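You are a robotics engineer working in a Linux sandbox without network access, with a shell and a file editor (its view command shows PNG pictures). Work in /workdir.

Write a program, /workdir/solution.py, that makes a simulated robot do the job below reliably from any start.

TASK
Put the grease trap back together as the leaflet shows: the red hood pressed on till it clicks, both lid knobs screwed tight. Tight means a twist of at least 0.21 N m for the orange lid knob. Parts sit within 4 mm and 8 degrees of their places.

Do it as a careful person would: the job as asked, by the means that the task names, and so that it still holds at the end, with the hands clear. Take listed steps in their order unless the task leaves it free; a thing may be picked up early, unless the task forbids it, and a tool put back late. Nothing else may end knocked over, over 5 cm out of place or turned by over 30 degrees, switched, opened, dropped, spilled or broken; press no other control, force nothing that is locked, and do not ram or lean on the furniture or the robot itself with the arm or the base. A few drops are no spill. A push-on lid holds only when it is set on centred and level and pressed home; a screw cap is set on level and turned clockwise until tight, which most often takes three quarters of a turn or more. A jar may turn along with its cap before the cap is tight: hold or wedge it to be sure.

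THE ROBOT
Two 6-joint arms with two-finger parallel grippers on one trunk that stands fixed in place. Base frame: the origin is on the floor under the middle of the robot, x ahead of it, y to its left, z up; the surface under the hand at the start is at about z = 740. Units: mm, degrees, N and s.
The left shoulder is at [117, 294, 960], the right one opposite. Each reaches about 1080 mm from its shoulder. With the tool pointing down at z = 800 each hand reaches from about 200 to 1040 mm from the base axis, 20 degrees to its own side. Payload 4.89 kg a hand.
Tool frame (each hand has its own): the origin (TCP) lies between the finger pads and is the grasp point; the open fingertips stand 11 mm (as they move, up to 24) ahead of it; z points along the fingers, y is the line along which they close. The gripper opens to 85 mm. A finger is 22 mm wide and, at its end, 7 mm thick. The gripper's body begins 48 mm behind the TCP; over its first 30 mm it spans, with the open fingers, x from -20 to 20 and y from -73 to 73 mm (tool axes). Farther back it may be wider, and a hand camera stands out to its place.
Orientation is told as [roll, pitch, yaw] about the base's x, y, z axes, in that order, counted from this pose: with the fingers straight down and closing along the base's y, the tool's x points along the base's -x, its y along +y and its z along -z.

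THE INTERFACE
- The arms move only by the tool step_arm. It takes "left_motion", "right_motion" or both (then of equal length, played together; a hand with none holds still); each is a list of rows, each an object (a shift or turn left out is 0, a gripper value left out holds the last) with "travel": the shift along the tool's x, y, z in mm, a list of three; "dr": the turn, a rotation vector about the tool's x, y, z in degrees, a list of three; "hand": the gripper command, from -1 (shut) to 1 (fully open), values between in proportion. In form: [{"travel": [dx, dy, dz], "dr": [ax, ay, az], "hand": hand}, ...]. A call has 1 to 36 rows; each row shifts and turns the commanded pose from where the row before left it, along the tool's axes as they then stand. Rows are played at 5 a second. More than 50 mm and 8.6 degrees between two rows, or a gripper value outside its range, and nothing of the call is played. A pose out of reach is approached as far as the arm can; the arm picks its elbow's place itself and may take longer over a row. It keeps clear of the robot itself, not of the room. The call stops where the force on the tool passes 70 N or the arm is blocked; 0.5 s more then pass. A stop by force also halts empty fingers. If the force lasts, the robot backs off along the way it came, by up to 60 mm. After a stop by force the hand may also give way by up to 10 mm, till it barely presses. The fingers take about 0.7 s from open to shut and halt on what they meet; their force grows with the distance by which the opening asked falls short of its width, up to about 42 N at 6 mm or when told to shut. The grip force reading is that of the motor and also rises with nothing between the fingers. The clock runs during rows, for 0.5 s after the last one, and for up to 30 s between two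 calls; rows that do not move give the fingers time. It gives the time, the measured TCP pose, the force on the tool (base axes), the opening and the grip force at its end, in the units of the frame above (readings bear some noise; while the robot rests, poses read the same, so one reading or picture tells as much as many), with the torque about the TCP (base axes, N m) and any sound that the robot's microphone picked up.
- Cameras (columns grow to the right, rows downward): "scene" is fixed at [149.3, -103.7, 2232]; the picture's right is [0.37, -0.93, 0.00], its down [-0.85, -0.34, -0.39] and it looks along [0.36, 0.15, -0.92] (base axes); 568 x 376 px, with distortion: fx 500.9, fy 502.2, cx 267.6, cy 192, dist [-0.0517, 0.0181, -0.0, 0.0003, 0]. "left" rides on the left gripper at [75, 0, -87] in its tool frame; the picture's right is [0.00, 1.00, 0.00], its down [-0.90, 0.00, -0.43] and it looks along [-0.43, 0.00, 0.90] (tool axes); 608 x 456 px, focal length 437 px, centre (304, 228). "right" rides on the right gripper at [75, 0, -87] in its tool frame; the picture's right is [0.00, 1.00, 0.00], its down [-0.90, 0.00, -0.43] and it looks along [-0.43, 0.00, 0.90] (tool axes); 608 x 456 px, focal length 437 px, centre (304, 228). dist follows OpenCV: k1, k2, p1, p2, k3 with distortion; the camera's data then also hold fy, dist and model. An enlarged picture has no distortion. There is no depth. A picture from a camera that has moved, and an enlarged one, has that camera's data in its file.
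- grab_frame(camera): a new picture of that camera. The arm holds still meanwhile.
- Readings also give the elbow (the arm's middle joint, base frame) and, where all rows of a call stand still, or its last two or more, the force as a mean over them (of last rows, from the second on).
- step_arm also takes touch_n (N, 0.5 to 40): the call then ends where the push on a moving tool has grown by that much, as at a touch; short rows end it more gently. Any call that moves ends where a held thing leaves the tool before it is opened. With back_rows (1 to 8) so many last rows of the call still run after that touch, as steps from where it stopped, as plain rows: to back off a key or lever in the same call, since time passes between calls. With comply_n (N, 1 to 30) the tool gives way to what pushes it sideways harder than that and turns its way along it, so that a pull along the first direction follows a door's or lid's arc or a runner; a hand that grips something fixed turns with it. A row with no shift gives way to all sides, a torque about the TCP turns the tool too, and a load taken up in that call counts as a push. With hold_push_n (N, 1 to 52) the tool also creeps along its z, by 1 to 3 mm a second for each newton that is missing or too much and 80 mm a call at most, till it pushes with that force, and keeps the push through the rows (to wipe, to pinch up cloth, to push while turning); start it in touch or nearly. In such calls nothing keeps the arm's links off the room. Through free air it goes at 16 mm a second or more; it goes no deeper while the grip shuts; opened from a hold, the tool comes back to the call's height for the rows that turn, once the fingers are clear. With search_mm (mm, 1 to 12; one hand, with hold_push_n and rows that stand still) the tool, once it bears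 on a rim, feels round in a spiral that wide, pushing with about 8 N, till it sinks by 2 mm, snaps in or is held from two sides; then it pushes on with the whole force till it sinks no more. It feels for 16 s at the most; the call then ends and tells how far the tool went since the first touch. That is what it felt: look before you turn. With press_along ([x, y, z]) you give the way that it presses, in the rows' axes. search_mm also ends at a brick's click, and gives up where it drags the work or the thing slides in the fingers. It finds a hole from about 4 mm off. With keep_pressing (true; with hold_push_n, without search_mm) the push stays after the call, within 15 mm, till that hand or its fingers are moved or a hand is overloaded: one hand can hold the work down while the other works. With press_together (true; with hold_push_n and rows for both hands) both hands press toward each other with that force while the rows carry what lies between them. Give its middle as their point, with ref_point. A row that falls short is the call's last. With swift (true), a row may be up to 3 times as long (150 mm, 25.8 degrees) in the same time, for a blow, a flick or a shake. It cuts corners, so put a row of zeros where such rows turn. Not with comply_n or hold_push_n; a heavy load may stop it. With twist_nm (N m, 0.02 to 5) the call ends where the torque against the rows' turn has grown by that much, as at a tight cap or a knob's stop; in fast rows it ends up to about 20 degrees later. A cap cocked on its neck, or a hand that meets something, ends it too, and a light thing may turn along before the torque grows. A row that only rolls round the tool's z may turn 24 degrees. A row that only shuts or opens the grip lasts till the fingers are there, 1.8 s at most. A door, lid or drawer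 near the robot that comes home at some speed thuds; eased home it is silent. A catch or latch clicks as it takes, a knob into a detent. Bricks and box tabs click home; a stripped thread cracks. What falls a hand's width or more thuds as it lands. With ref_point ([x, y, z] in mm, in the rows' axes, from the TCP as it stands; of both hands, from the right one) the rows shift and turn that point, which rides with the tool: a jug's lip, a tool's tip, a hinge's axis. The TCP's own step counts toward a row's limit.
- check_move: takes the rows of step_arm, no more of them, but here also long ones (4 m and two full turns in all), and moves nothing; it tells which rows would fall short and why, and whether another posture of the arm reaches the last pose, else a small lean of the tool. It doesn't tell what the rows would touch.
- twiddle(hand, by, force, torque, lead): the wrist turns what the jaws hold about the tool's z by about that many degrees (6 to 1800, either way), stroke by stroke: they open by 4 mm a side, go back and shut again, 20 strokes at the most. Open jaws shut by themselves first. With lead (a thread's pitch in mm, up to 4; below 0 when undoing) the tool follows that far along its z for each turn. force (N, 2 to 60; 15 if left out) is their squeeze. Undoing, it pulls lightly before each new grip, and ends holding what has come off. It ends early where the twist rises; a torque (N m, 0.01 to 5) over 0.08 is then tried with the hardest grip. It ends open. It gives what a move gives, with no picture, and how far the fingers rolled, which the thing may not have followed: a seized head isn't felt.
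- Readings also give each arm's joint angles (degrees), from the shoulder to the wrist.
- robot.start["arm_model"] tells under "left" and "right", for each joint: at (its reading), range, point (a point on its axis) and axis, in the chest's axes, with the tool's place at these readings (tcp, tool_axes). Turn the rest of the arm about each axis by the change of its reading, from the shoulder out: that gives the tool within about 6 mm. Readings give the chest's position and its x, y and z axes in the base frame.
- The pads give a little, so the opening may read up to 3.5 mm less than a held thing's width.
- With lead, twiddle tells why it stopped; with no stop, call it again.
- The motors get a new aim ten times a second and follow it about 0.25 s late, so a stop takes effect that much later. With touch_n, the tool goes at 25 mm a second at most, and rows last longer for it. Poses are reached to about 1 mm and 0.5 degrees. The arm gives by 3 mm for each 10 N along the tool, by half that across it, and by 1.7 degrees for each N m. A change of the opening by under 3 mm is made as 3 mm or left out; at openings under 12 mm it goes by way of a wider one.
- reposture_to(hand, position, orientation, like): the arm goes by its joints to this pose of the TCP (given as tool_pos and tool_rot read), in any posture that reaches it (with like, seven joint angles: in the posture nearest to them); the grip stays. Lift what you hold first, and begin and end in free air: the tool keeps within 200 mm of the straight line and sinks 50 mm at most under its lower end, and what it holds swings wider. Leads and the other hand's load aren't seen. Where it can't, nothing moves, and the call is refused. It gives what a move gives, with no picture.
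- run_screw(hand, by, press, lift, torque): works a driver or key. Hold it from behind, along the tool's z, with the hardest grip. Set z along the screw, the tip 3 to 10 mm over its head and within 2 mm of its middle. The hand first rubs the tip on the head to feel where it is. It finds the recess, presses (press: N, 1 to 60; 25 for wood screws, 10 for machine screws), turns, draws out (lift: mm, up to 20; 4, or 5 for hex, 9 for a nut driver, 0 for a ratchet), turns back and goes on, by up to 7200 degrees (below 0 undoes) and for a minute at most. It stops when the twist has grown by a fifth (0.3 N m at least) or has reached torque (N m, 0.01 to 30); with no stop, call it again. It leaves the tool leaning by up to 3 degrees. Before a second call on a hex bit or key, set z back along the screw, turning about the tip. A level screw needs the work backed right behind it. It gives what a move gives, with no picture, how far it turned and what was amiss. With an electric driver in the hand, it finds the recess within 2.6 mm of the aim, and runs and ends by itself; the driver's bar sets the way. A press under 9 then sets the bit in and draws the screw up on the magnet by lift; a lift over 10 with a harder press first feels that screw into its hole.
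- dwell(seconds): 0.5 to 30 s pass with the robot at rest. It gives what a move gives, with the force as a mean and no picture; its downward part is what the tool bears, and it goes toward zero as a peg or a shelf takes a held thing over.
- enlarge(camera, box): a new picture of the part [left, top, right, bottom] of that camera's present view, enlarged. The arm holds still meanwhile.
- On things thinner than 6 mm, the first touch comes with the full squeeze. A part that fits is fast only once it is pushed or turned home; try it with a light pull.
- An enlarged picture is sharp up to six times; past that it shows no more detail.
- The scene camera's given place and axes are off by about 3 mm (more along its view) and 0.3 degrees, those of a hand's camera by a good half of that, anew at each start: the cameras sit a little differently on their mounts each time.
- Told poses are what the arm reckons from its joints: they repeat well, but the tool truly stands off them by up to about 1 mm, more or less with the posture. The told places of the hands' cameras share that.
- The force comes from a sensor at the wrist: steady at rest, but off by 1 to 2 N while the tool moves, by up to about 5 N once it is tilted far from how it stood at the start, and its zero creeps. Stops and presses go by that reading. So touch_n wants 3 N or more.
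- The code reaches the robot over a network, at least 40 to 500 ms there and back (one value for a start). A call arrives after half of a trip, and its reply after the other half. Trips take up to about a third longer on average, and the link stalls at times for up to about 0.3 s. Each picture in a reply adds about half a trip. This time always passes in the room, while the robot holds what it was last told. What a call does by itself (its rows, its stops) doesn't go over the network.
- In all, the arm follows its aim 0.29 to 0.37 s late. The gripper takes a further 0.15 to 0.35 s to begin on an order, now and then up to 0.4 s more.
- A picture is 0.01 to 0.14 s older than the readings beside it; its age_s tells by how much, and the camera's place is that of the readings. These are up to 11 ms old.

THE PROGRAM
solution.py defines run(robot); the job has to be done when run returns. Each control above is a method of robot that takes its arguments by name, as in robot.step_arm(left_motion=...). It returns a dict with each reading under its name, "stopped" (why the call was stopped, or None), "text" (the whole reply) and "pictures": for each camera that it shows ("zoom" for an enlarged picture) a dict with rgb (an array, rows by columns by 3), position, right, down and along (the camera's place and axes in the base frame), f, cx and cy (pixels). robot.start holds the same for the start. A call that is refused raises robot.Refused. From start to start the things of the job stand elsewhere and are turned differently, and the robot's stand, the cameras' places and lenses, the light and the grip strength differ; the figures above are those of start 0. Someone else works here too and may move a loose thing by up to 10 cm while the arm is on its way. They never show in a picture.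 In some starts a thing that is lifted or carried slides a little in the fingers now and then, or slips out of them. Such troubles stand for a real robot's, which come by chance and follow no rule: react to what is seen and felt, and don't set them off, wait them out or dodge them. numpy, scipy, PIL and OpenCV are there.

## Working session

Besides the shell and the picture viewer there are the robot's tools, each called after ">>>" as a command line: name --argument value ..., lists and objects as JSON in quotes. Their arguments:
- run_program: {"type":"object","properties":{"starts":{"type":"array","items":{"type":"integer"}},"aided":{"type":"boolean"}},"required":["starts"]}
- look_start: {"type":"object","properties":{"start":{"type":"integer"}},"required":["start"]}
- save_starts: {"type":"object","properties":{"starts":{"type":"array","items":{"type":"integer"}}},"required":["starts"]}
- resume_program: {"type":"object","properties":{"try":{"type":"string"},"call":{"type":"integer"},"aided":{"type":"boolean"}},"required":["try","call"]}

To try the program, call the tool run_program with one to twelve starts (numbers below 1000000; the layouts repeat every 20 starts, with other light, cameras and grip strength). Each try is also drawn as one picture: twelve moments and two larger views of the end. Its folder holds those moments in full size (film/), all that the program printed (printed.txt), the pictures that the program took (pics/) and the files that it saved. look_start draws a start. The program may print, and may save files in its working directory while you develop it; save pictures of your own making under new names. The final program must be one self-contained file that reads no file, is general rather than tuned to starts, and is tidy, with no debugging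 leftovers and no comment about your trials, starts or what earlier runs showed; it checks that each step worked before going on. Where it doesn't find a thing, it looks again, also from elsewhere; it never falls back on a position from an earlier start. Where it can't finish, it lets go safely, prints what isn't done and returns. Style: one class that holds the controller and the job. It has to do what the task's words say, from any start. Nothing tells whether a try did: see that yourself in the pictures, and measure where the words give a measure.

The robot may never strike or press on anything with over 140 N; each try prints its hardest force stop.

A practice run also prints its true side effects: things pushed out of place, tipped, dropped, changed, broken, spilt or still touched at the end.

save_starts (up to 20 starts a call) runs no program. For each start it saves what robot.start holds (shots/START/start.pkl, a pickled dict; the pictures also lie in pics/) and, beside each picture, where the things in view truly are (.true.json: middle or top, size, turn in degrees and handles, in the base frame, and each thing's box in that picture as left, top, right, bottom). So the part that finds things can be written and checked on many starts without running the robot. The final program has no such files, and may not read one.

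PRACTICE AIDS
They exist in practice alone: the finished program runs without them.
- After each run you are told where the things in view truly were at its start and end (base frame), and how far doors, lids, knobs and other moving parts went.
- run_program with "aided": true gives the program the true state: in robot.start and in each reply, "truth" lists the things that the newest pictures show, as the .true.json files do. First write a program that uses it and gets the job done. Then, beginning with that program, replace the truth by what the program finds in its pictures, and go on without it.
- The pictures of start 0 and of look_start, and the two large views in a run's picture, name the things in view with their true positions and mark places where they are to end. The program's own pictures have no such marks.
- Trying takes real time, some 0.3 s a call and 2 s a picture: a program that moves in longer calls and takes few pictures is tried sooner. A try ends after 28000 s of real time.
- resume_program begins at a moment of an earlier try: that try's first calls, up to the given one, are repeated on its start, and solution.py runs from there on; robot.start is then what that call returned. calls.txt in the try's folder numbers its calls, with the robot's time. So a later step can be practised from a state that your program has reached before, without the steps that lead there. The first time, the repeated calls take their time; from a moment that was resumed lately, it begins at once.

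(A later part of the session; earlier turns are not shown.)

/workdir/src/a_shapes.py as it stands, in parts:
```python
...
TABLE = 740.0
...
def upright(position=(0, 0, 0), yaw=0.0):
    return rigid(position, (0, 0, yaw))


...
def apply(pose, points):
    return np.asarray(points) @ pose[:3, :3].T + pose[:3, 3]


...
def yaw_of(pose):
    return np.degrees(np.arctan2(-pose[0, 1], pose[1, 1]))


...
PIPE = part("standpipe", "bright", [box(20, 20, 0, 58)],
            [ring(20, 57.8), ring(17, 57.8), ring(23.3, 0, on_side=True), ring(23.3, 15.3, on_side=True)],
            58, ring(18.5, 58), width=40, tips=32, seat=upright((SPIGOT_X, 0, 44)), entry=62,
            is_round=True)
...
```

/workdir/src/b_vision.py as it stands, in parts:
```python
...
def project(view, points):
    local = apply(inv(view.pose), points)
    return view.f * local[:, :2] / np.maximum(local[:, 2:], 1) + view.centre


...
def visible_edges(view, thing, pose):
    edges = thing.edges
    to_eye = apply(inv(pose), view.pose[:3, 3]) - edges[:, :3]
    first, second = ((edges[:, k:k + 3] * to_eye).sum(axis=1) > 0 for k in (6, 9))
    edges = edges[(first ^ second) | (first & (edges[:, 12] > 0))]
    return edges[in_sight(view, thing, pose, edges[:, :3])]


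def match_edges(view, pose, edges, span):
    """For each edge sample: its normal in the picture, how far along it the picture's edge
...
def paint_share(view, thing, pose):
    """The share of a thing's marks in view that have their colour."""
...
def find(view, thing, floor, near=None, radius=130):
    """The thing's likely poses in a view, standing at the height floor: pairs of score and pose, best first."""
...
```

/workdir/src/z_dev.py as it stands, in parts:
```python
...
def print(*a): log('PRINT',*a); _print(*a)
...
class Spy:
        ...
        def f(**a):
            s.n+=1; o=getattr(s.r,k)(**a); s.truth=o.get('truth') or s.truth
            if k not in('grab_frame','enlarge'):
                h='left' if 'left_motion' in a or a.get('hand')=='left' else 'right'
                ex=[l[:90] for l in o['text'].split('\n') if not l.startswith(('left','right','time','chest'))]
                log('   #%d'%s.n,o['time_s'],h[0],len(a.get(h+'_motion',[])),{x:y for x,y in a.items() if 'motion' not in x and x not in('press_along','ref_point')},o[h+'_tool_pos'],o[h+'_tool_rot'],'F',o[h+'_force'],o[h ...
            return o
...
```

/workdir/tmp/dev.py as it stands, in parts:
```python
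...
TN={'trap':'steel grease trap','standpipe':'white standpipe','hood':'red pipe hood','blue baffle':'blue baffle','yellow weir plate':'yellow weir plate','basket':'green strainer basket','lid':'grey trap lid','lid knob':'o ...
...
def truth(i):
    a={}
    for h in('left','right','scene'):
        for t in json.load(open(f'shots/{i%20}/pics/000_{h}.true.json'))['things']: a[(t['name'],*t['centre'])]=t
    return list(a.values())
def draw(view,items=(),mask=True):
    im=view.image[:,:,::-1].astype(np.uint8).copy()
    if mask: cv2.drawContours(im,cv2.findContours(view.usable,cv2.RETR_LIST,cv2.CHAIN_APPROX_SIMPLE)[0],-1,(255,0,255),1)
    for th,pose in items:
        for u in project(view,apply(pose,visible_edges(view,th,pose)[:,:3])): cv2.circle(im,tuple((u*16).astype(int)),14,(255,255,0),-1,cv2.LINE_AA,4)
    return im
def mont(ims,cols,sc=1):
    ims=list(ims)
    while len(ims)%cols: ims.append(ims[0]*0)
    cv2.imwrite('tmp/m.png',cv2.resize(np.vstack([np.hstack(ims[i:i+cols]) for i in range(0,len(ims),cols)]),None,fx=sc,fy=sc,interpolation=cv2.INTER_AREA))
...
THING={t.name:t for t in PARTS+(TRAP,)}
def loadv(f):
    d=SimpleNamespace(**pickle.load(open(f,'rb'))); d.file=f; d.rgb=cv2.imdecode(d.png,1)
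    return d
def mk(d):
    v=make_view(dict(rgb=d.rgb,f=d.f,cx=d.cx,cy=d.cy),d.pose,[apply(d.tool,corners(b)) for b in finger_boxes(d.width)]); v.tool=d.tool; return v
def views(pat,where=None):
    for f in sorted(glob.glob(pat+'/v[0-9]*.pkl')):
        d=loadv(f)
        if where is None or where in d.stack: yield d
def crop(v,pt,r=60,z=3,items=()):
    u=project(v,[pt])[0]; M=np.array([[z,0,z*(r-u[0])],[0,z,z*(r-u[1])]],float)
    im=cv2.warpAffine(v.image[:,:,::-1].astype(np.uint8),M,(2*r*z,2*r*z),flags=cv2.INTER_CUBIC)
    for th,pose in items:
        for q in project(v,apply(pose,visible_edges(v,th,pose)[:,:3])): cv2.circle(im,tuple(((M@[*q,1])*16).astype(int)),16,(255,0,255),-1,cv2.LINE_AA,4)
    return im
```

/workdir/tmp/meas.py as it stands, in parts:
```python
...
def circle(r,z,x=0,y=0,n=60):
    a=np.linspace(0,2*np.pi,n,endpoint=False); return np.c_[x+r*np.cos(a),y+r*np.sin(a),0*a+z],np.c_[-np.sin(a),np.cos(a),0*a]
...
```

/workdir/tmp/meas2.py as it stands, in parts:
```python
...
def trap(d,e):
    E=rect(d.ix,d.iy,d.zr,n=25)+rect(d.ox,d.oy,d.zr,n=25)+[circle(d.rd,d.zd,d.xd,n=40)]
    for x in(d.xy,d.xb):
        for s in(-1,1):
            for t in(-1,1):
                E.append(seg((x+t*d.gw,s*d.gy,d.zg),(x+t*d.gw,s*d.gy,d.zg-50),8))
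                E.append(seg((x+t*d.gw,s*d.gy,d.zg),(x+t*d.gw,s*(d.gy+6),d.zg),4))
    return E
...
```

```bash
cd /workdir; grep -n -A75 "^PLAN blue baffle" runs/017_start4/log.txt | cut -c1-220 | head -150
```

```text
139:PLAN blue baffle left lean 0 cost 4.3 yaws 4 -65
140-   #84 198.1 l 10 {} [659.7, 227.7, 955.0] [0.2, -0.2, 4.2] F [-0.1, -0.4, 0.4] [0.06, -0.01, 0.0] w 84.8
141-   view 31  left
142-   cand blue baffle [(0.83, 659.7, 228.0, 4.5), (0.83, 659.6, 228.0, 4.5), (0.55, 638.4, 226.3, 4.5)]
143-   #86 201.8 l 12 {'touch_n': 6} [659.9, 227.4, 909.4] [-0.1, 0.3, 4.3] F [0.1, 0.3, 0.3] [-0.06, 0.02, 0.0] w 36.5
144-   view 32  left
145-   cand blue baffle [(0.77, 660.1, 227.6, 4.5), (0.76, 660.0, 227.6, 4.5), (0.51, 641.8, 226.2, 4.5)]
146-   #88 204.1 l 5 {} [660.1, 227.7, 904.8] [-0.1, 0.3, 4.6] F [0.3, 0.5, 0.3] [-0.07, 0.05, -0.02] w 36.5
147-   #89 206.7 l 9 {'touch_n': 6} [660.3, 227.5, 879.7] [0.1, 0.0, 4.2] F [-0.1, 0.3, 0.6] [-0.05, -0.01, 0.01] w 36.5
148-   #90 208.3 l 1 {} [660.3, 227.5, 879.7] [0.1, 0.0, 4.2] F [-0.1, 0.4, 0.0] [-0.05, -0.01, 0.02] w 12.0
149-   view 33  left
150-   #92 213.3 l 19 {} [579.9, 16.9, 1063.8] [-0.1, 0.0, -65.3] F [0.0, 0.4, -0.6] [-0.06, 0.02, -0.01] w 12.0
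151-   view 34  left
152-inhand blue baffle 0.76 slid 0.0 believed [579.7  17.3 929.8] ([579.0, 17.0, 994.0], -155.0, 0, [930.0, 1057.0])
153-trap 0.99 [538.2  -2.2 740.2] 24.88 change [-0.1, -0.01, 0.07, 0.0, 0.0, 0.16]
154-   #94 215.9 l 7 {} [579.9, 16.7, 1019.1] [-0.2, 0.2, -65.3] F [0.6, 0.4, -0.2] [-0.06, 0.1, -0.01] w 12.0
155-   #95 218.5 l 36 {'touch_n': 4} [579.8, 16.8, 1008.5] [-0.1, 0.2, -65.2] F [0.3, 0.8, 1.0] [0.08, 0.16, -0.01] w 12.0 stopped in row 10 (left hand): the force on the tool changed by as much as was asked; the 
156-   view 35  left
157-inhand blue baffle 0.74 slid 0.0 believed [579.2  17.7 874.5] ([579.0, 17.0, 938.0], -155.0, 0, [874.0, 1002.0])
158-RETRY blue baffle short 130.3
159-   #97 220.8 l 6 {} [579.7, 17.2, 1063.3] [0.0, -0.2, -65.2] F [0.3, 0.5, -1.1] [-0.08, 0.04, -0.02] w 12.0
160-   view 36  left
161-inhand blue baffle 0.74 slid 0.0 believed [579.9  17.2 929.3] ([579.0, 17.0, 993.0], -155.0, 0, [929.0, 1057.0])
162-trap 0.99 [538.3  -2.2 740.3] 24.84 change [0.06, -0.04, 0.1, 0.0, 0.01, -0.04]
163-   #99 223.4 l 7 {} [579.4, 18.0, 1019.4] [0.3, 0.0, -65.2] F [0.2, 0.0, -0.4] [-0.02, 0.03, -0.01] w 12.0
164-   #100 226.0 l 36 {'touch_n': 4} [579.4, 17.9, 1008.5] [0.3, 0.2, -65.2] F [0.5, 0.6, 0.9] [-0.01, 0.11, -0.01] w 12.0 stopped in row 9 (left hand): the force on the tool changed by as much as was asked; the c
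165-   view 37  left
166-inhand blue baffle 0.72 slid 0.0 believed [579.9  19.  874.5] ([579.0, 18.0, 938.0], -155.0, 0, [875.0, 1002.0])
167-RETRY blue baffle short 130.2
168-   #102 228.3 l 6 {} [580.1, 17.6, 1063.6] [-0.1, -0.2, -65.2] F [0.3, 0.5, -0.7] [-0.08, 0.04, -0.02] w 12.0
169-   view 38  left
170-inhand blue baffle 0.72 slid 0.0 believed [580.   17.5 929.6] ([579.0, 17.0, 994.0], -155.0, 0, [930.0, 1057.0])
171-trap 0.97 [538.1  -2.  740.2] 24.86 change [-0.01, 0.25, -0.08, 0.0, 0.0, 0.02]
172-   #104 230.9 l 7 {} [580.8, 16.9, 1019.3] [-0.2, -0.3, -64.8] F [0.4, 0.3, -0.3] [-0.04, 0.06, -0.01] w 12.0
173-   #105 233.6 l 36 {'touch_n': 4} [580.8, 16.3, 1007.9] [-0.2, -0.7, -65.3] F [0.3, 0.8, 0.4] [-0.13, 0.04, -0.02] w 12.0 stopped in row 10 (left hand): the force on the tool changed by as much as was asked; the 
174-   view 39  left
175-inhand blue baffle 0.71 slid 0.0 believed [581.   15.2 873.9] ([580.0, 15.0, 938.0], -155.0, 1, [873.0, 1002.0])
176-PRINT Trouble: the blue baffle does not go onto its seat.
177-   #107 238.5 l 19 {} [659.4, 228.6, 926.3] [0.9, -0.1, 4.2] F [0.6, 0.5, -0.2] [-0.07, 0.08, -0.01] w 12.0
178-   #108 242.9 l 19 {'touch_n': 4} [659.6, 227.6, 879.7] [0.3, 0.0, 4.2] F [0.3, 0.2, -0.1] [-0.01, -0.05, -0.01] w 12.0 stopped in row 18 (left hand): the force on the tool changed by as much as was asked; the 
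179-   #109 244.7 l 1 {} [659.6, 227.6, 879.8] [0.3, 0.0, 4.2] F [0.6, 0.1, 0.3] [-0.02, 0.08, -0.01] w 20.0
180-   #110 246.6 l 5 {} [659.4, 227.7, 907.2] [0.3, 0.0, 4.2] F [0.1, 0.0, 0.2] [0.0, 0.02, -0.03] w 20.0
181:PLAN blue baffle left lean 0 cost 4.3 yaws 4 -65
182-   #111 249.3 l 6 {} [660.2, 227.5, 954.9] [0.0, 0.3, 4.6] F [0.5, 0.0, -0.1] [-0.01, 0.08, -0.01] w 85.2
183-   view 40  left
184-   cand blue baffle [(0.84, 659.2, 228.4, 4.3), (0.83, 659.2, 228.4, 4.3)]
185-   #113 252.9 l 12 {'touch_n': 6} [659.7, 228.2, 908.9] [0.0, 0.3, 4.6] F [0.7, 0.1, 0.5] [-0.01, 0.1, -0.02] w 36.5
186-   view 41  left
187-   cand blue baffle [(0.78, 659.6, 228.2, 4.3), (0.78, 659.6, 228.2, 4.3)]
188-   #115 255.1 l 5 {} [659.5, 228.1, 904.7] [0.2, -0.1, 4.4] F [0.2, 0.0, 0.8] [0.0, 0.04, 0.01] w 36.5
189-   #116 257.9 l 9 {'touch_n': 6} [659.5, 227.9, 879.6] [0.2, -0.1, 4.4] F [0.4, 0.2, 0.6] [-0.02, 0.07, -0.01] w 36.5
190-   #117 259.6 l 1 {} [659.5, 227.9, 879.7] [0.2, -0.1, 4.4] F [0.4, 0.2, 0.7] [-0.02, 0.06, 0.0] w 12.0
191-   view 42  left
192-   #119 264.5 l 19 {} [578.7, 17.9, 1063.7] [-0.3, -0.3, -65.3] F [0.4, 0.3, 0.0] [-0.04, 0.06, -0.02] w 12.0
193-   view 43  left
194-inhand blue baffle 0.75 slid 0.0 believed [578.3  17.4 929.5] ([578.0, 17.0, 994.0], -155.0, 1, [930.0, 1058.0])
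195-trap 0.98 [538.2  -2.2 740.3] 24.87 change [-0.06, -0.16, 0.09, 0.0, 0.0, 0.01]
196-   #121 267.0 l 7 {} [578.9, 17.5, 1020.2] [-0.1, -0.2, -65.0] F [0.2, 0.3, -0.2] [-0.04, 0.03, 0.0] w 12.0
197-   #122 269.7 l 36 {'touch_n': 4} [579.2, 17.9, 1008.5] [0.0, 0.0, -65.0] F [0.5, 0.4, 0.9] [0.06, 0.1, -0.02] w 12.0 stopped in row 10 (left hand): the force on the tool changed by as much as was asked; the 
198-   view 44  left
199-inhand blue baffle 0.7 slid 0.0 believed [579.   18.2 874.3] ([578.0, 18.0, 938.0], -155.0, 0, [875.0, 1002.0])
200-RETRY blue baffle short 130.0
201-   #124 272.1 l 6 {} [579.4, 17.7, 1063.4] [0.1, -0.4, -65.5] F [0.0, 0.2, -0.5] [-0.02, 0.0, -0.04] w 12.0
202-   view 45  left
203-inhand blue baffle 0.75 slid 0.0 believed [579.8  17.3 929.2] ([579.0, 17.0, 993.0], -156.0, 0, [929.0, 1057.0])
204-trap 0.97 [538.2  -2.  740.4] 24.84 change [0.1, 0.12, 0.05, 0.0, 0.0, -0.04]
205-   #126 274.6 l 7 {} [579.9, 17.9, 1019.5] [-0.1, -0.2, -65.4] F [0.4, 0.4, -0.5] [-0.05, 0.06, -0.02] w 12.0
206-   #127 277.2 l 36 {'touch_n': 4} [579.5, 18.4, 1008.4] [-0.1, 0.1, -65.4] F [0.1, 0.2, 0.5] [0.01, 0.08, 0.0] w 12.0 stopped in row 10 (left hand): the force on the tool changed by as much as was asked; the 
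207-   view 46  left
208-inhand blue baffle 0.74 slid 0.0 believed [579.1  19.  874.2] ([579.0, 18.0, 938.0], -155.0, 0, [875.0, 1002.0])
209-RETRY blue baffle short 129.8
210-   #129 279.6 l 6 {} [580.1, 17.4, 1063.7] [0.0, -0.1, -65.4] F [0.1, 0.0, -0.8] [0.01, 0.0, -0.03] w 12.0
211-   view 47  left
212-inhand blue baffle 0.75 slid 0.0 believed [580.2  17.6 929.5] ([580.0, 17.0, 994.0], -155.0, 0, [930.0, 1057.0])
213-trap 0.98 [538.   -2.1 740.4] 24.84 change [-0.23, -0.01, 0.03, 0.0, 0.0, 0.0]
214-   #131 282.1 l 7 {} [580.7, 16.3, 1019.0] [0.0, -0.4, -65.0] F [0.4, 0.1, -0.1] [-0.02, 0.07, -0.01] w 12.0
215-   #132 290.2 l 36 {'touch_n': 4} [580.5, 15.9, 887.8] [0.0, -0.4, -65.0] F [0.5, 0.2, -0.2] [-0.06, 0.08, -0.02] w 12.0
216-   #133 292.7 l 13 {'touch_n': 4} [580.9, 15.4, 877.6] [0.0, -0.1, -65.0] F [0.2, 0.0, 0.4] [-0.01, 0.03, -0.01] w 12.0 stopped in row 9 (left hand): the force on the tool changed by as much as was asked; the c
217-inserted blue baffle -1.0 off [ 1.2 -1.9]
218-   #134 294.1 l 1 {} [580.9, 15.4, 877.6] [0.0, -0.1, -65.0] F [0.0, 0.3, 0.5] [-0.05, 0.01, 0.0] w 20.0
219-   #135 295.9 l 5 {} [581.0, 15.7, 905.1] [0.0, -0.1, -65.0] F [0.2, 0.5, 0.2] [-0.07, 0.03, -0.02] w 20.0
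220-   #136 298.6 l 6 {} [579.4, 17.5, 1020.3] [0.2, 0.1, -65.0] F [0.2, 0.3, 0.4] [-0.06, 0.02, -0.03] w 85.2
221-   view 48  left
222-   #138 300.9 l 6 {} [579.1, 17.7, 1070.1] [0.3, 0.0, -87.7] F [0.1, 0.8, -0.3] [-0.11, 0.01, -0.02] w 85.2
223-   view 49  left
224-sits blue baffle True looks 2 ([580.0, 15.0, 807.0], -155.0, 0, [744.0, 871.0])
225-PLAN yellow weir plate left lean 0 cost 0.1 yaws 5 -65
226-   #140 304.9 l 14 {} [655.9, 278.1, 955.3] [-0.1, -0.3, 4.4] F [0.0, 0.0, 0.1] [0.0, -0.01, -0.02] w 85.2
227-   view 50  left
228-   cand yellow weir plate [(0.82, 655.8, 277.7, 4.4), (0.82, 655.7, 277.7, 4.4), (0.5, 675.5, 279.2, 4.3)]
229-   #142 309.1 l 15 {'touch_n': 6} [656.1, 278.0, 891.4] [0.0, -0.2, 4.3] F [0.3, 0.6, 0.8] [-0.1, 0.04, -0.02] w 36.0
230-   view 51  left
231-   cand yellow weir plate [(0.82, 656.0, 277.6, 4.4), (0.82, 656.0, 277.6, 4.4), (0.51, 638.8, 276.2, 4.3)]
232-   #144 311.4 l 5 {} [655.8, 278.0, 887.4] [-0.2, 0.1, 4.4] F [0.1, 0.7, 0.1] [-0.1, 0.0, -0.02] w 36.0
233-   #145 314.1 l 9 {'touch_n': 6} [656.3, 278.0, 861.1] [-0.2, 0.1, 4.4] F [0.4, 0.5, 0.4] [-0.09, 0.06, -0.01] w 36.0
234-   #146 315.7 l 1 {} [656.4, 277.9, 861.1] [0.3, 0.3, 4.4] F [0.4, 0.7, 0.6] [-0.07, 0.07, 0.0] w 12.0
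235-   view 52  left
236-   #148 320.6 l 19 {} [507.3, -16.3, 1044.8] [-0.3, 0.5, -64.9] F [0.3, 0.4, -0.5] [-0.07, 0.07, -0.01] w 12.0
237-   view 53  left
238-inhand yellow weir plate 0.68 slid 0.0 believed [506.4 -15.5 929.5] ([506.0, -16.0, 984.0], -155.0, 1, [929.0, 1039.0])
239-trap 0.9 [538.3  -2.3 740.1] 24.73 change [0.17, -0.29, -0.28, -0.0, -0.01, -0.11]
240-   #150 323.1 l 7 {} [507.8, -16.9, 1000.2] [0.2, 0.5, -65.2] F [0.4, 0.4, -0.4] [-0.06, 0.05, -0.01] w 12.0
241-   #151 325.6 l 36 {'touch_n': 4} [507.7, -16.7, 989.6] [0.2, 0.8, -65.1] F [-0.4, 0.1, 1.2] [0.1, 0.03, 0.0] w 12.0 stopped in row 9 (left hand): the force on the tool changed by as much as was asked; the c
242-   view 54  left
243-inhand yellow weir plate 0.69 slid 0.0 believed [507.5 -15.  874.4] ([507.0, -16.0, 929.0], -155.0, 1, [874.0, 984.0])
244-RETRY yellow weir plate short 130.2
245-   #153 328.1 l 6 {} [507.2, -16.3, 1045.6] [0.0, -0.3, -65.6] F [0.3, 0.3, -0.6] [-0.04, 0.05, -0.04] w 12.0
246-   view 55  left
247-inhand yellow weir plate 0.69 slid 0.0 believed [507.4 -16.7 930.3] ([506.0, -17.0, 985.0], -156.0, 1, [929.0, 1040.0])
248-trap 0.92 [538.3  -2.2 740.2] 24.79 change [0.05, 0.07, 0.04, -0.0, -0.01, 0.06]
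249-   #155 330.7 l 7 {} [507.4, -15.7, 1000.5] [-0.2, 0.0, -65.5] F [0.1, 0.5, -0.3] [-0.08, 0.01, -0.02] w 12.0
250-   #156 333.1 l 36 {'touch_n': 4} [507.4, -15.9, 990.1] [-0.2, 0.4, -65.5] F [0.1, 0.1, 1.0] [0.0, 0.01, -0.01] w 12.0 stopped in row 9 (left hand): the force on the tool changed by as much as was asked; the c
251-   view 56  left
252-inhand yellow weir plate 0.71 slid 0.0 believed [506.7 -15.2 874.8] ([506.0, -16.0, 929.0], -156.0, 1, [875.0, 984.0])
253-RETRY yellow weir plate short 130.7
254-   #158 335.4 l 6 {} [507.5, -16.2, 1045.9] [-0.1, 0.1, -65.0] F [0.2, 0.5, -0.8] [-0.08, 0.03, -0.02] w 12.0
255-   view 57  left
256-inhand yellow weir plate 0.68 slid 0.0 believed [507.4 -15.9 930.6] ([507.0, -16.0, 985.0], -155.0, 1, [930.0, 1040.0])
```

```bash
cd /workdir; cat > tmp/q1.py <<'E'
exec(open('tmp/dev.py').read())
for r in (1,4,5,6,10,13):
    print('==',r)
    last=None
    for d in views(f'runs/017_start{r}','line_up'):
        T=d.truth
        if isinstance(T,dict): T=T['things']
        t=[t for t in T if t['name']==TN['trap']]
        if t: print(os.path.basename(d.file),d.hand,d.hold[0],d.trap[:3,3].round(1),round(yaw_of(d.trap),1),t[0]['centre'],t[0]['yaw'])
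E
python3 tmp/q1.py; grep -h "^calib" runs/017_start*/log.txt; cat shots/4/pics/000_scene.true.json | head -c 1500
```

```text
== 1
v018.pkl left standpipe [758.9  53.4 738.3] -174.0 [759.0, 53.0, 817.0] -174.0
v023.pkl left hood [759.1  53.2 738.4] -174.0 [759.0, 53.0, 817.0] -174.0
v029.pkl left blue baffle [759.3  53.4 738.4] -174.0 [759.0, 53.0, 817.0] -174.0
v034.pkl left yellow weir plate [758.9  53.7 738.5] -174.0 [759.0, 53.0, 817.0] -174.0
v039.pkl left basket [759.   54.  738.9] -174.0 [759.0, 53.0, 817.0] -174.0
v049.pkl right lid [758.9  52.2 740.6] -174.2 [759.0, 53.0, 817.0] -174.0
v054.pkl right lid knob [758.9  52.2 740.6] -174.2 [759.0, 53.0, 817.0] -174.0
v060.pkl left lid knob [759.4  52.4 740.3] -174.3 [758.0, 53.0, 817.0] -174.0
== 4
v024.pkl left standpipe [538.3  -1.9 740.1] 24.8 [538.0, -3.0, 817.0] 25.0
v029.pkl left hood [538.1  -2.  740.1] 24.8 [538.0, -3.0, 817.0] 25.0
v034.pkl left blue baffle [538.3  -2.1 740.1] 24.7 [538.0, -3.0, 817.0] 25.0
v036.pkl left blue baffle [538.2  -2.2 740.2] 24.9 [538.0, -3.0, 817.0] 25.0
v038.pkl left blue baffle [538.3  -2.2 740.3] 24.8 [538.0, -3.0, 817.0] 25.0
v043.pkl left blue baffle [538.1  -2.  740.2] 24.9 [538.0, -3.0, 817.0] 25.0
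v045.pkl left blue baffle [538.2  -2.2 740.3] 24.9 [538.0, -3.0, 817.0] 25.0
v047.pkl left blue baffle [538.2  -2.  740.4] 24.8 [538.0, -3.0, 817.0] 25.0
v053.pkl left yellow weir plate [538.   -2.1 740.4] 24.8 [538.0, -3.0, 817.0] 25.0
v055.pkl left yellow weir plate [538.3  -2.3 740.1] 24.7 [538.0, -3.0, 817.0] 25.0
v057.pkl left yellow weir plate [538.3  -2.2 740.2] 24.8 [538.0, -3.0, 817.0] 25.0
v062.pkl left basket [538.3  -2.3 740.1] 24.8 [538.0, -3.0, 817.0] 25.0
v072.pkl right lid [537.5  -2.8 739.1] 24.5 [538.0, -3.0, 817.0] 25.0
v077.pkl right lid knob [537.5  -2.8 739.1] 24.5 [538.0, -3.0, 817.0] 25.0
v084.pkl left lid knob [537.1  -1.5 738.9] 24.5 [538.0, -3.0, 817.0] 25.0
== 5
v018.pkl left standpipe [754.6  90.6 738.9] -16.5 [754.0, 91.0, 817.0] -16.0
v023.pkl left hood [754.7  91.2 739.2] -16.5 [754.0, 91.0, 817.0] -16.0
v028.pkl left blue baffle [754.7  90.9 739.1] -16.5 [754.0, 91.0, 817.0] -16.0
v034.pkl left yellow weir plate [754.6  91.  739.2] -16.5 [754.0, 91.0, 817.0] -16.0
v039.pkl left basket [754.9  90.6 739.1] -16.4 [754.0, 91.0, 817.0] -16.0
v049.pkl right lid [754.8  90.6 739. ] -16.7 [754.0, 91.0, 817.0] -16.0
v054.pkl left lid knob [754.8  90.6 739. ] -16.7 [754.0, 91.0, 817.0] -16.0
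v060.pkl right lid knob [755.   90.7 738.9] -16.5 [754.0, 91.0, 817.0] -16.0
== 6
v023.pkl left standpipe [752.9 -10.4 740.6] -22.5 [753.0, -11.0, 817.0] -23.0
v028.pkl left hood [752.6 -10.7 740.8] -22.5 [753.0, -11.0, 817.0] -23.0
v033.pkl left blue baffle [752.6 -10.9 740.8] -22.5 [753.0, -11.0, 817.0] -23.0
v038.pkl left yellow weir plate [752.7 -10.6 740.8] -22.5 [753.0, -11.0, 817.0] -23.0
v043.pkl left basket [752.8 -10.6 740.7] -22.5 [753.0, -11.0, 817.0] -23.0
v053.pkl right lid [752.8 -10.8 739.2] -22.8 [753.0, -11.0, 817.0] -23.0
v058.pkl left lid knob [752.8 -10.8 739.2] -22.8 [753.0, -11.0, 817.0] -23.0
v064.pkl right lid knob [752.6 -11.7 739.6] -23.1 [753.0, -11.0, 817.0] -23.0
== 10
v023.pkl right standpipe [749.6  19.2 738.4] -95.7 [750.0, 19.0, 817.0] -96.0
v028.pkl left hood [749.6  19.1 738.6] -95.7 [750.0, 19.0, 817.0] -96.0
v033.pkl left blue baffle [750.1  18.8 739.5] -95.7 [750.0, 19.0, 817.0] -96.0
v038.pkl left yellow weir plate [750.   19.3 740.3] -95.7 [750.0, 19.0, 817.0] -96.0
v043.pkl left basket [749.9  19.2 740.5] -95.6 [750.0, 19.0, 817.0] -96.0
v049.pkl right lid [749.5  19.2 739.5] -95.6 [750.0, 19.0, 817.0] -96.0
v054.pkl left lid knob [749.5  19.2 739.5] -95.6 [750.0, 19.0, 817.0] -96.0
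v060.pkl right lid knob [751.   19.2 739.4] -95.6 [750.0, 20.0, 817.0] -96.0
== 13
calib left [-2.29, -2.41, -2.28, -0.01, -0.1, 0.02] [758.9  53.4 738.3] -174.02
calib right [0.4, 0.19, 0.89, -0.12, -0.04, 0.12] [759.4  52.3 740.6] -174.15
calib left [-0.6, -0.66, -0.6, -0.02, 0.12, -0.2] [749.8  19.2 739.9] -95.65
calib right [0.22, 1.72, -0.56, -0.15, -0.14, -0.08] [749.6  19.2 738.4] -95.67
calib left [0.91, 1.31, 0.49, 0.09, -0.05, 0.02] [553.1 521.1 741. ] -38.17
calib left [-0.27, -1.2, 0.66, -0.15, 0.09, -0.01] [538.3  -1.9 740.1] 24.79
calib right [-0.22, 1.13, -0.25, 0.07, -0.02, 0.09] [537.6  -2.9 739.2] 24.63
calib left [0.68, -1.07, -3.51, 0.14, -0.02, 0.04] [754.6  90.6 738.9] -16.45
calib right [0.91, -1.52, -1.04, -0.11, -0.07, 0.14] [754.7  90.4 739.2] -16.64
calib left [0.07, -0.76, 0.13, -0.09, 0.18, -0.11] [752.9 -10.4 740.6] -22.5
calib right [-0.06, -0.35, -0.28, -0.07, -0.04, 0.15] [753.  -10.8 739.3] -22.77
{"time_s": 0.0, "things": [{"name": "steel grease trap", "centre": [538.0, -3.0, 817.0], "size": [324.0, 190.0, 155.0], "yaw": 25.0, "tilt": 0, "foot_top_z": [740.0, 895.0], "box": [227, 101, 381, 203]}, {"name": "yellow weir plate", "centre": [656.0, 276.0, 800.0], "size": [12.0, 160.0, 109.0], "yaw": -86.0, "tilt": 0, "foot_top_z": [746.0, 855.0], "box": [154, 174, 224, 238]}, {"name": "blue baffle", "centre": [660.0, 227.0, 809.0], "size": [12.0, 160.0, 127.0], "yaw": -86.0, "tilt": 0, "foot_top_z": [746.0, 873.0], "box": [167, 154, 236, 222]}, {"name": "green strainer basket", "centre": [739.0, 391.0, 792.0], "size": [80.0, 154.0, 104.0], "yaw": 98.0, "tilt": 0, "foot_top_z": [740.0, 844.0], "box": [79, 196, 169, 271]}, {"name": "white standpipe", "centre": [515.0, 260.0, 769.0], "size": [47.0, 47.0, 58.0], "yaw": 116.0, "tilt": 0, "foot_top_z":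 [740.0, 798.0], "box": [239, 223, 261, 257]}, {"name": "grey trap lid", "centre": [592.0, -301.0, 759.0], "size": [324.0, 190.0, 38.0], "yaw": 13.0, "tilt": 0, "foot_top_z": [740.0, 778.0], "box": [282, 84, 397, 140]}, {"name": "red pipe hood", "centre": [434.0, 345.0, 753.0], "size": [50.0, 50.0, 26.0], "yaw": 19.0, "tilt": 0, "foot_top_z": [740.0, 766.0], "box": [247, 278, 273, 307]}, {"name": "orange lid knob", "centre": [421.0, 420.0, 748.0], "size": [32.0, 32.0, 17.0], "yaw": 6.0, "tilt": 0, "foot_top_z": [740.0, 757.0], "box": [234, 317, 252, 336]}, {"name": "orange lid knob", "centre": [515.0, -478.0, 748.0], "size": [32.0,
```

```bash
cd /workdir; sed -n 90,125p runs/017_start13/log.txt | cut -c1-220; cat > tmp/q2.py <<'E'
exec(open('tmp/dev.py').read())
ims=[]
for d in list(views('runs/017_start13'))[:30]:
    n=int(d.file[-7:-4])
    if n in (1,2,3,22,28,29):
        v=mk(d); ims.append(draw(v,[(PIPE,upright((482.6,98.7,740)))]))
mont(ims,3,0.9)
E
python3 tmp/q2.py
```

```text
   view 25  left
   #56 109.3 l 18 {} [552.8, 520.9, 1129.9] [0.0, -0.1, 11.4] F [0.5, -0.3, 0.6] [0.04, 0.08, 0.01] w 85.1
   view 26  left
   #58 113.9 l 18 {} [552.7, 521.4, 1130.0] [-0.1, -0.1, 126.4] F [0.4, -0.2, 0.9] [0.04, 0.06, -0.01] w 85.1
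   view 27  left
   cand trap [(0.96, 552.8, 520.3, -38.0), (0.95, 553.0, 520.3, -38.0)]
   cand trap [(0.94, 552.8, 521.8, -38.2), (0.94, 552.7, 521.8, -38.2)]
   cand trap [(0.96, 552.3, 520.3, -38.1), (0.96, 552.4, 520.3, -38.1)]
   cand trap [(0.91, 554.1, 520.8, -38.2), (0.83, 554.3, 521.2, -38.0)]
calib left [0.91, 1.31, 0.49, 0.09, -0.05, 0.02] [553.1 521.1 741. ] -38.17
   #60 120.0 l 22 {} [482.5, 98.6, 955.8] [-0.1, 0.1, -20.2] F [0.8, 0.1, 1.0] [-0.02, 0.12, 0.0] w 85.1
   view 28  left
   cand standpipe [(0.82, 482.1, 98.1, -20.0)]
   #62 126.4 l 27 {'touch_n': 6} [482.2, 99.1, 833.2] [-0.1, 0.1, -20.2] F [0.8, -0.8, 1.6] [0.12, 0.12, 0.01] w 64.4
   view 29  left
   cand standpipe [(0.58, 482.3, 97.8, -20.0)]
   #64 128.3 l 5 {} [482.5, 98.2, 829.4] [-0.1, 0.2, -19.9] F [0.6, 0.4, 0.9] [-0.06, 0.09, 0.01] w 64.4
   #65 131.3 l 11 {'touch_n': 6} [482.8, 98.1, 794.6] [-0.1, 0.2, -19.9] F [0.4, 0.2, 1.1] [-0.03, 0.05, 0.01] w 64.4
   #66 133.1 l 1 {} [482.8, 98.1, 794.6] [0.0, 0.0, -19.9] F [0.2, 0.1, 1.2] [-0.01, 0.03, 0.02] w 0.0
PRINT Trouble: the fingers did not close on the standpipe.
   #67 134.7 l 1 {} [482.8, 98.1, 794.6] [0.0, 0.0, -19.9] F [0.3, 0.1, 1.2] [-0.01, 0.05, 0.01] w 48.5
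   #68 136.7 l 6 {} [482.8, 98.1, 831.0] [0.0, 0.0, -19.9] F [0.1, 0.3, 0.4] [-0.05, 0.0, 0.0] w 48.5
PLAN standpipe left lean 0 cost 0.4 yaws -20 -38
   #69 140.0 l 9 {} [482.4, 98.3, 955.4] [0.0, -0.2, -19.9] F [0.3, -0.3, 0.3] [0.02, 0.05, -0.01] w 85.1
   view 30  left
   cand standpipe [(0.81, 481.8, 97.7, -20.0)]
   #71 146.4 l 27 {'touch_n': 6} [482.1, 98.1, 832.4] [0.0, -0.2, -19.9] F [-0.2, 0.0, 1.6] [-0.01, -0.01, 0.0] w 64.4
   view 31  left
   cand standpipe [(0.58, 481.4, 97.4, -20.0)]
   #73 148.4 l 5 {} [481.6, 97.8, 828.8] [0.0, -0.2, -20.1] F [0.4, -0.1, 0.7] [0.0, 0.07, 0.0] w 64.4
   #74 151.3 l 11 {'touch_n': 6} [481.4, 97.9, 795.2] [0.0, -0.2, -20.1] F [0.9, -0.9, 0.9] [0.14, 0.13, 0.02] w 64.4
   #75 153.1 l 1 {} [481.5, 97.9, 795.2] [0.0, -0.2, -20.1] F [1.0, -1.1, 0.8] [0.16, 0.13, 0.01] w 0.0
PRINT Trouble: the fingers did not close on the standpipe.
   #76 154.9 l 1 {} [481.5, 98.0, 795.2] [0.0, -0.2, -20.1] F [1.2, -1.0, 0.8] [0.16, 0.16, 0.02] w 48.5
   #77 156.9 l 6 {} [481.6, 97.9, 830.9] [0.0, -0.2, -20.1] F [0.7, 0.2, -0.3] [-0.04, 0.11, -0.01] w 48.5
PLAN standpipe left lean 0 cost 0.4 yaws -20 -38
```

View /workdir/tmp/m.png

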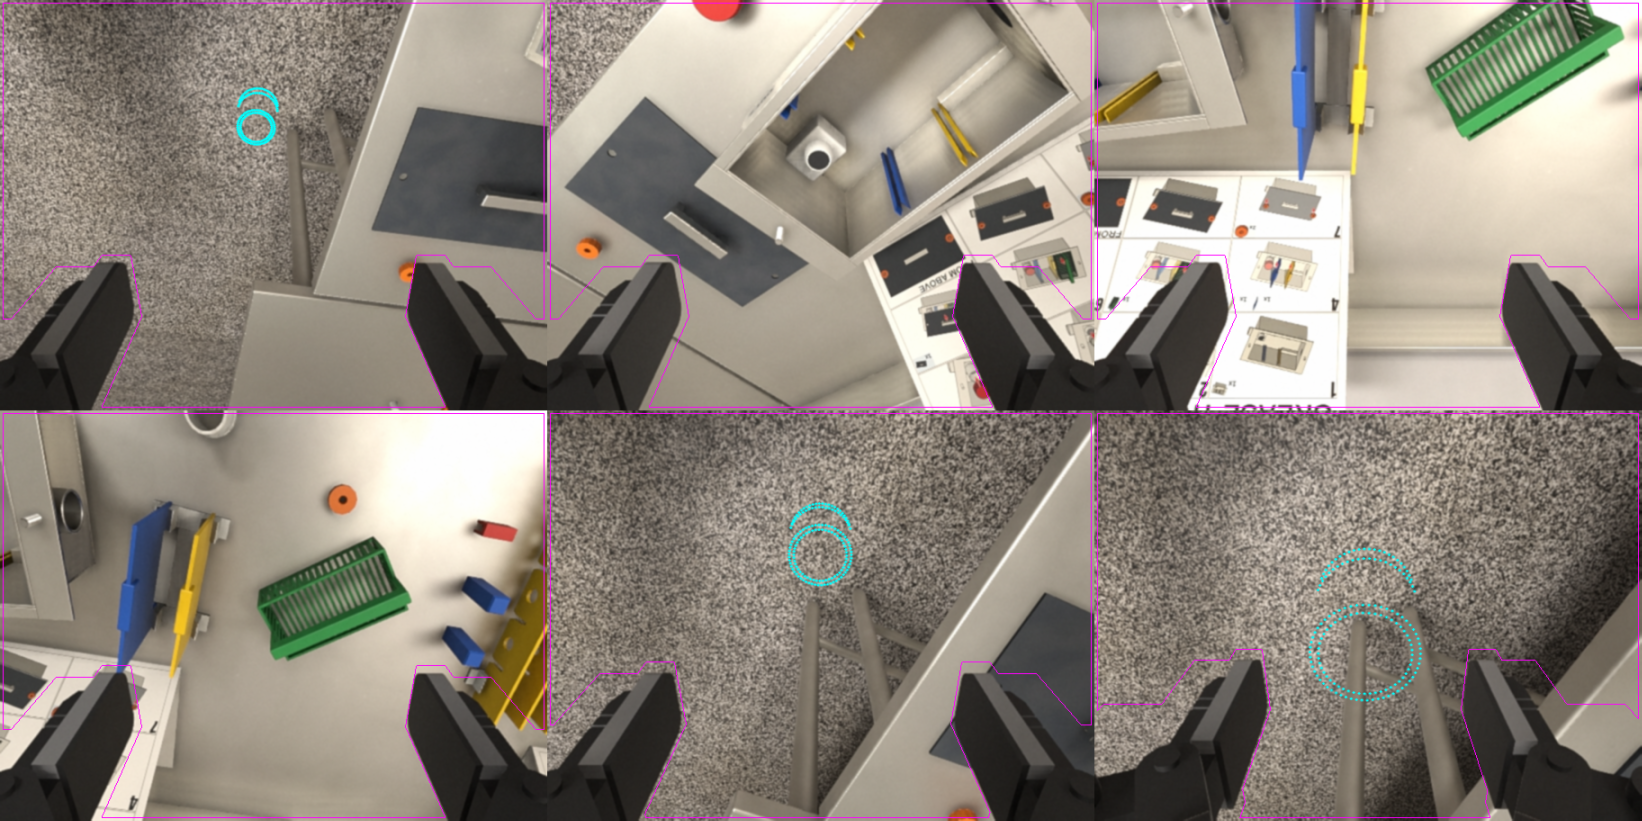

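```bash
cd /workdir; cat > tmp/q3.py <<'E'
# score candidates in survey/search/inspect/source views, with several coherence tests
exec(open('tmp/dev.py').read())
from multiprocessing import Pool
cv2.setNumThreads(1)
def coher(v,th,pose,sig):
    e=visible_edges(v,th,pose)
    if len(e)<8: return np.zeros(1),np.zeros(1,bool)
    n,miss,found=match_edges(v,pose,e,2)
    key='J%g'%sig
    if not hasattr(v,key):
        dx,dy=(cv2.Sobel(v.image,-1,*o,scale=1/8) for o in((1,0),(0,1)))
        setattr(v,key,np.dstack([cv2.GaussianBlur((a*b).sum(2),(0,0),sig) for a,b in((dx,dx),(dy,dy),(dx,dy))]))
    p=project(v,apply(pose,e[:,:3])).round().astype(int); J=getattr(v,key)[p[:,1],p[:,0]]
    al=(J[:,0]*n[:,0]**2+J[:,1]*n[:,1]**2+2*J[:,2]*n[:,0]*n[:,1])/(J[:,0]+J[:,1]+1e-6)
    return al,found&(abs(miss)<1.2)
def job(f):
    d=loadv(f); st=int(f.split('_start')[1].split('/')[0]); out=[]
    if not any(k in d.stack for k in('survey','search','inspect','sight_source')): return out
    if any(s is not None for n,p,s in d.items) and 'sight_source' not in d.stack: return out
    v=mk(d); T=truth(st)
    for name,th in THING.items():
        if any(s is not None for n,p,s in d.items) and name!=[n for n,p,s in d.items if s is None][0]: continue
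        for sc,pose in find(v,th,TABLE+th.foot):
            if sc<0.4: continue
            err=min(norm(pose[:2,3]-t['centre'][:2]) for t in T if t['name']==TN[name])
            ps=paint_share(v,th,pose); r=[]
            for sig in(1.5,2.5):
                al,h=coher(v,th,pose,sig); r+=[np.mean(h&(al>t))*ps for t in(0.7,0.8,0.9)]
            out.append((name,err,sc,r,f,pose))
    return out
if __name__=='__main__':
    fs=sorted(glob.glob('runs/01[5-7]_start*/v[0-9]*.pkl'))
    R=[x for o in Pool(os.cpu_count()).map(job,fs) for x in o]
    pickle.dump(R,open('tmp/q3.pkl','wb'))
    for name in THING:
        tp=np.array([[x[2]]+x[3] for x in R if x[0]==name and x[1]<5]); fp=np.array([[x[2]]+x[3] for x in R if x[0]==name and x[1]>60]+[[0]*7])
        print(name,len(tp),len(fp)); print('  tp10',np.percentile(tp,10,axis=0).round(2),' tp50',np.percentile(tp,50,axis=0).round(2)); print('  fpmax',fp.max(0).round(2),' fp90',np.percentile(fp,90,axis=0).round(2))
E
nproc; time OMP_NUM_THREADS=1 OPENBLAS_NUM_THREADS=1 python3 tmp/q3.py
```

```text
2
standpipe 39 269
  tp10 [0.77 0.74 0.71 0.64 0.74 0.72 0.61]  tp50 [0.98 0.96 0.94 0.87 0.96 0.94 0.86]
  fpmax [1.   0.99 0.98 0.95 1.   0.98 0.93]  fp90 [0.75 0.37 0.29 0.18 0.34 0.25 0.15]
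hood 36 3
  tp10 [0.85 0.84 0.8  0.7  0.84 0.79 0.67]  tp50 [0.92 0.92 0.91 0.86 0.92 0.91 0.86]
  fpmax [0.83 0.43 0.39 0.3  0.41 0.33 0.17]  fp90 [0.75 0.37 0.33 0.25 0.35 0.28 0.14]
blue baffle 41 27
  tp10 [0.52 0.4  0.36 0.3  0.38 0.34 0.26]  tp50 [0.71 0.59 0.56 0.49 0.56 0.51 0.43]
  fpmax [0.67 0.54 0.53 0.52 0.54 0.53 0.5 ]  fp90 [0.6  0.45 0.43 0.41 0.44 0.43 0.4 ]
yellow weir plate 39 166
  tp10 [0.52 0.38 0.34 0.27 0.37 0.33 0.22]  tp50 [0.79 0.66 0.59 0.5  0.6  0.52 0.42]
  fpmax [0.7  0.57 0.54 0.49 0.57 0.56 0.52]  fp90 [0.61 0.47 0.45 0.41 0.48 0.44 0.4 ]
basket 34 41
  tp10 [0.7  0.55 0.51 0.45 0.51 0.46 0.44]  tp50 [0.9  0.79 0.75 0.68 0.73 0.68 0.55]
  fpmax [0.74 0.43 0.37 0.3  0.39 0.33 0.27]  fp90 [0.63 0.35 0.31 0.25 0.33 0.27 0.2 ]
lid 37 83
  tp10 [0.69 0.64 0.61 0.55 0.61 0.57 0.5 ]  tp50 [0.95 0.88 0.86 0.81 0.85 0.8  0.75]
  fpmax [0.78 0.46 0.44 0.43 0.45 0.43 0.43]  fp90 [0.64 0.39 0.37 0.35 0.38 0.36 0.35]
lid knob 67 18
  tp10 [0.96 0.82 0.7  0.49 0.73 0.49 0.2 ]  tp50 [0.99 0.96 0.94 0.81 0.92 0.81 0.71]
  fpmax [0.71 0.52 0.41 0.29 0.54 0.38 0.27]  fp90 [0.65 0.39 0.32 0.22 0.34 0.32 0.23]
trap 26 1
  tp10 [0.74 0.72 0.71 0.66 0.7  0.67 0.62]  tp50 [0.9  0.87 0.85 0.8  0.85 0.8  0.73]
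  fpmax [0 0 0 0 0 0 0]  fp90 [0. 0. 0. 0. 0. 0. 0.]
real	1m21.783s
user	2m35.821s
sys	0m2.634s
```

```bash
cd /workdir; cat > tmp/q4.py <<'E'
exec(open('tmp/dev.py').read())
R=pickle.load(open('tmp/q3.pkl','rb'))
ims=[]
for name,k in(('standpipe',14),('lid knob',3),('yellow weir plate',3),('lid',2),('hood',2)):
    fp=sorted([x for x in R if x[0]==name and x[1]>60],key=lambda x:-x[3][0])[:k]
    for x in fp:
        v=mk(loadv(x[4])); im=crop(v,x[5][:3,3]+[0,0,THING[name].top/2],60,2,[(THING[name],x[5])])
        cv2.putText(im,'%s %.2f %.2f'%(x[4][9:22].replace('start','s'),x[2],x[3][0]),(2,14),0,0.45,(0,255,255),1); ims.append(im)
mont(ims,6)
E
python3 tmp/q4.py
```

```text
(no output)
```

View /workdir/tmp/m.png

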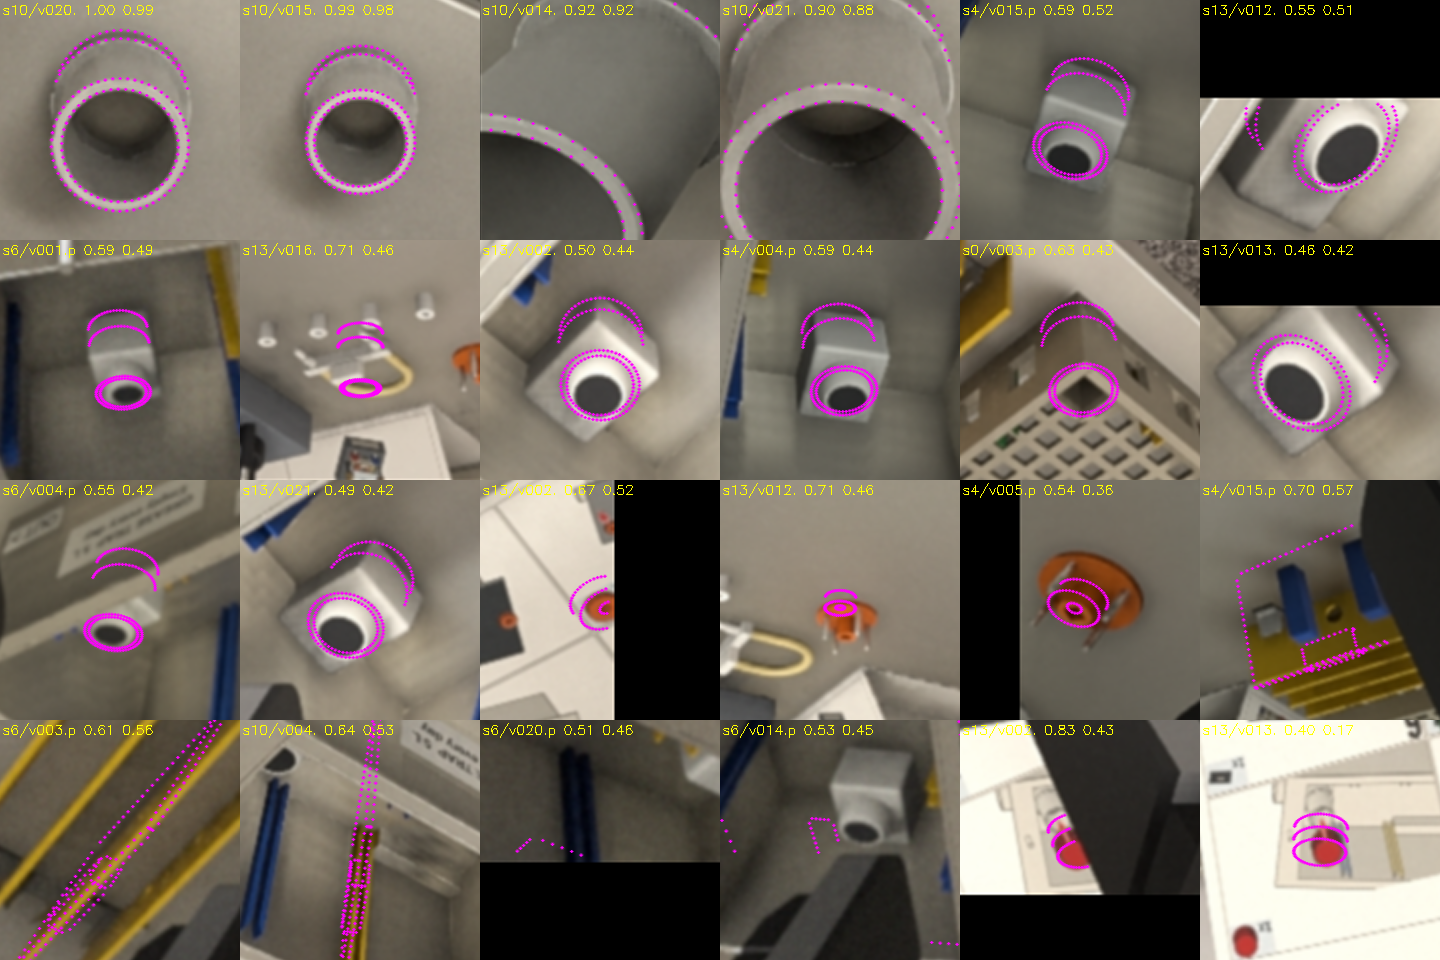

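```bash
cd /workdir; cat > tmp/q5.py <<'E'
exec(open('tmp/q3.py').read().split('def job')[0])
R=pickle.load(open('tmp/q3.pkl','rb'))
ims=[]
for name in('blue baffle','yellow weir plate'):
    tp=sorted([x for x in R if x[0]==name and x[1]<3],key=lambda x:x[3][0]); th=THING[name]
    for x in tp[2::len(tp)//6][:6]:
        v=mk(loadv(x[4])); pt=x[5][:3,3]+[0,0,th.top*.7]; r,z=130,1.5
        u=project(v,[pt])[0]; M=np.array([[z,0,z*(r-u[0])],[0,z,z*(r-u[1])]],float)
        im=cv2.warpAffine(v.image[:,:,::-1].astype(np.uint8),M,(390,390),flags=cv2.INTER_CUBIC)
        al,h=coher(v,th,x[5],1.5)
        for q,a,k in zip(project(v,apply(x[5],visible_edges(v,th,x[5])[:,:3])),al,h):
            cv2.circle(im,tuple(((M@[*q,1])*16).astype(int)),22,(0,255,0) if k and a>.7 else (255,0,255) if k else (0,0,255),-1,cv2.LINE_AA,4)
        cv2.putText(im,'%s %.2f %.2f p%.2f'%(x[4][9:22].replace('start','s'),x[2],x[3][0],paint_share(v,th,x[5])),(2,14),0,0.45,(0,255,255),1); ims.append(im)
mont(ims,4)
E
python3 tmp/q5.py
```

```text
(no output)
```

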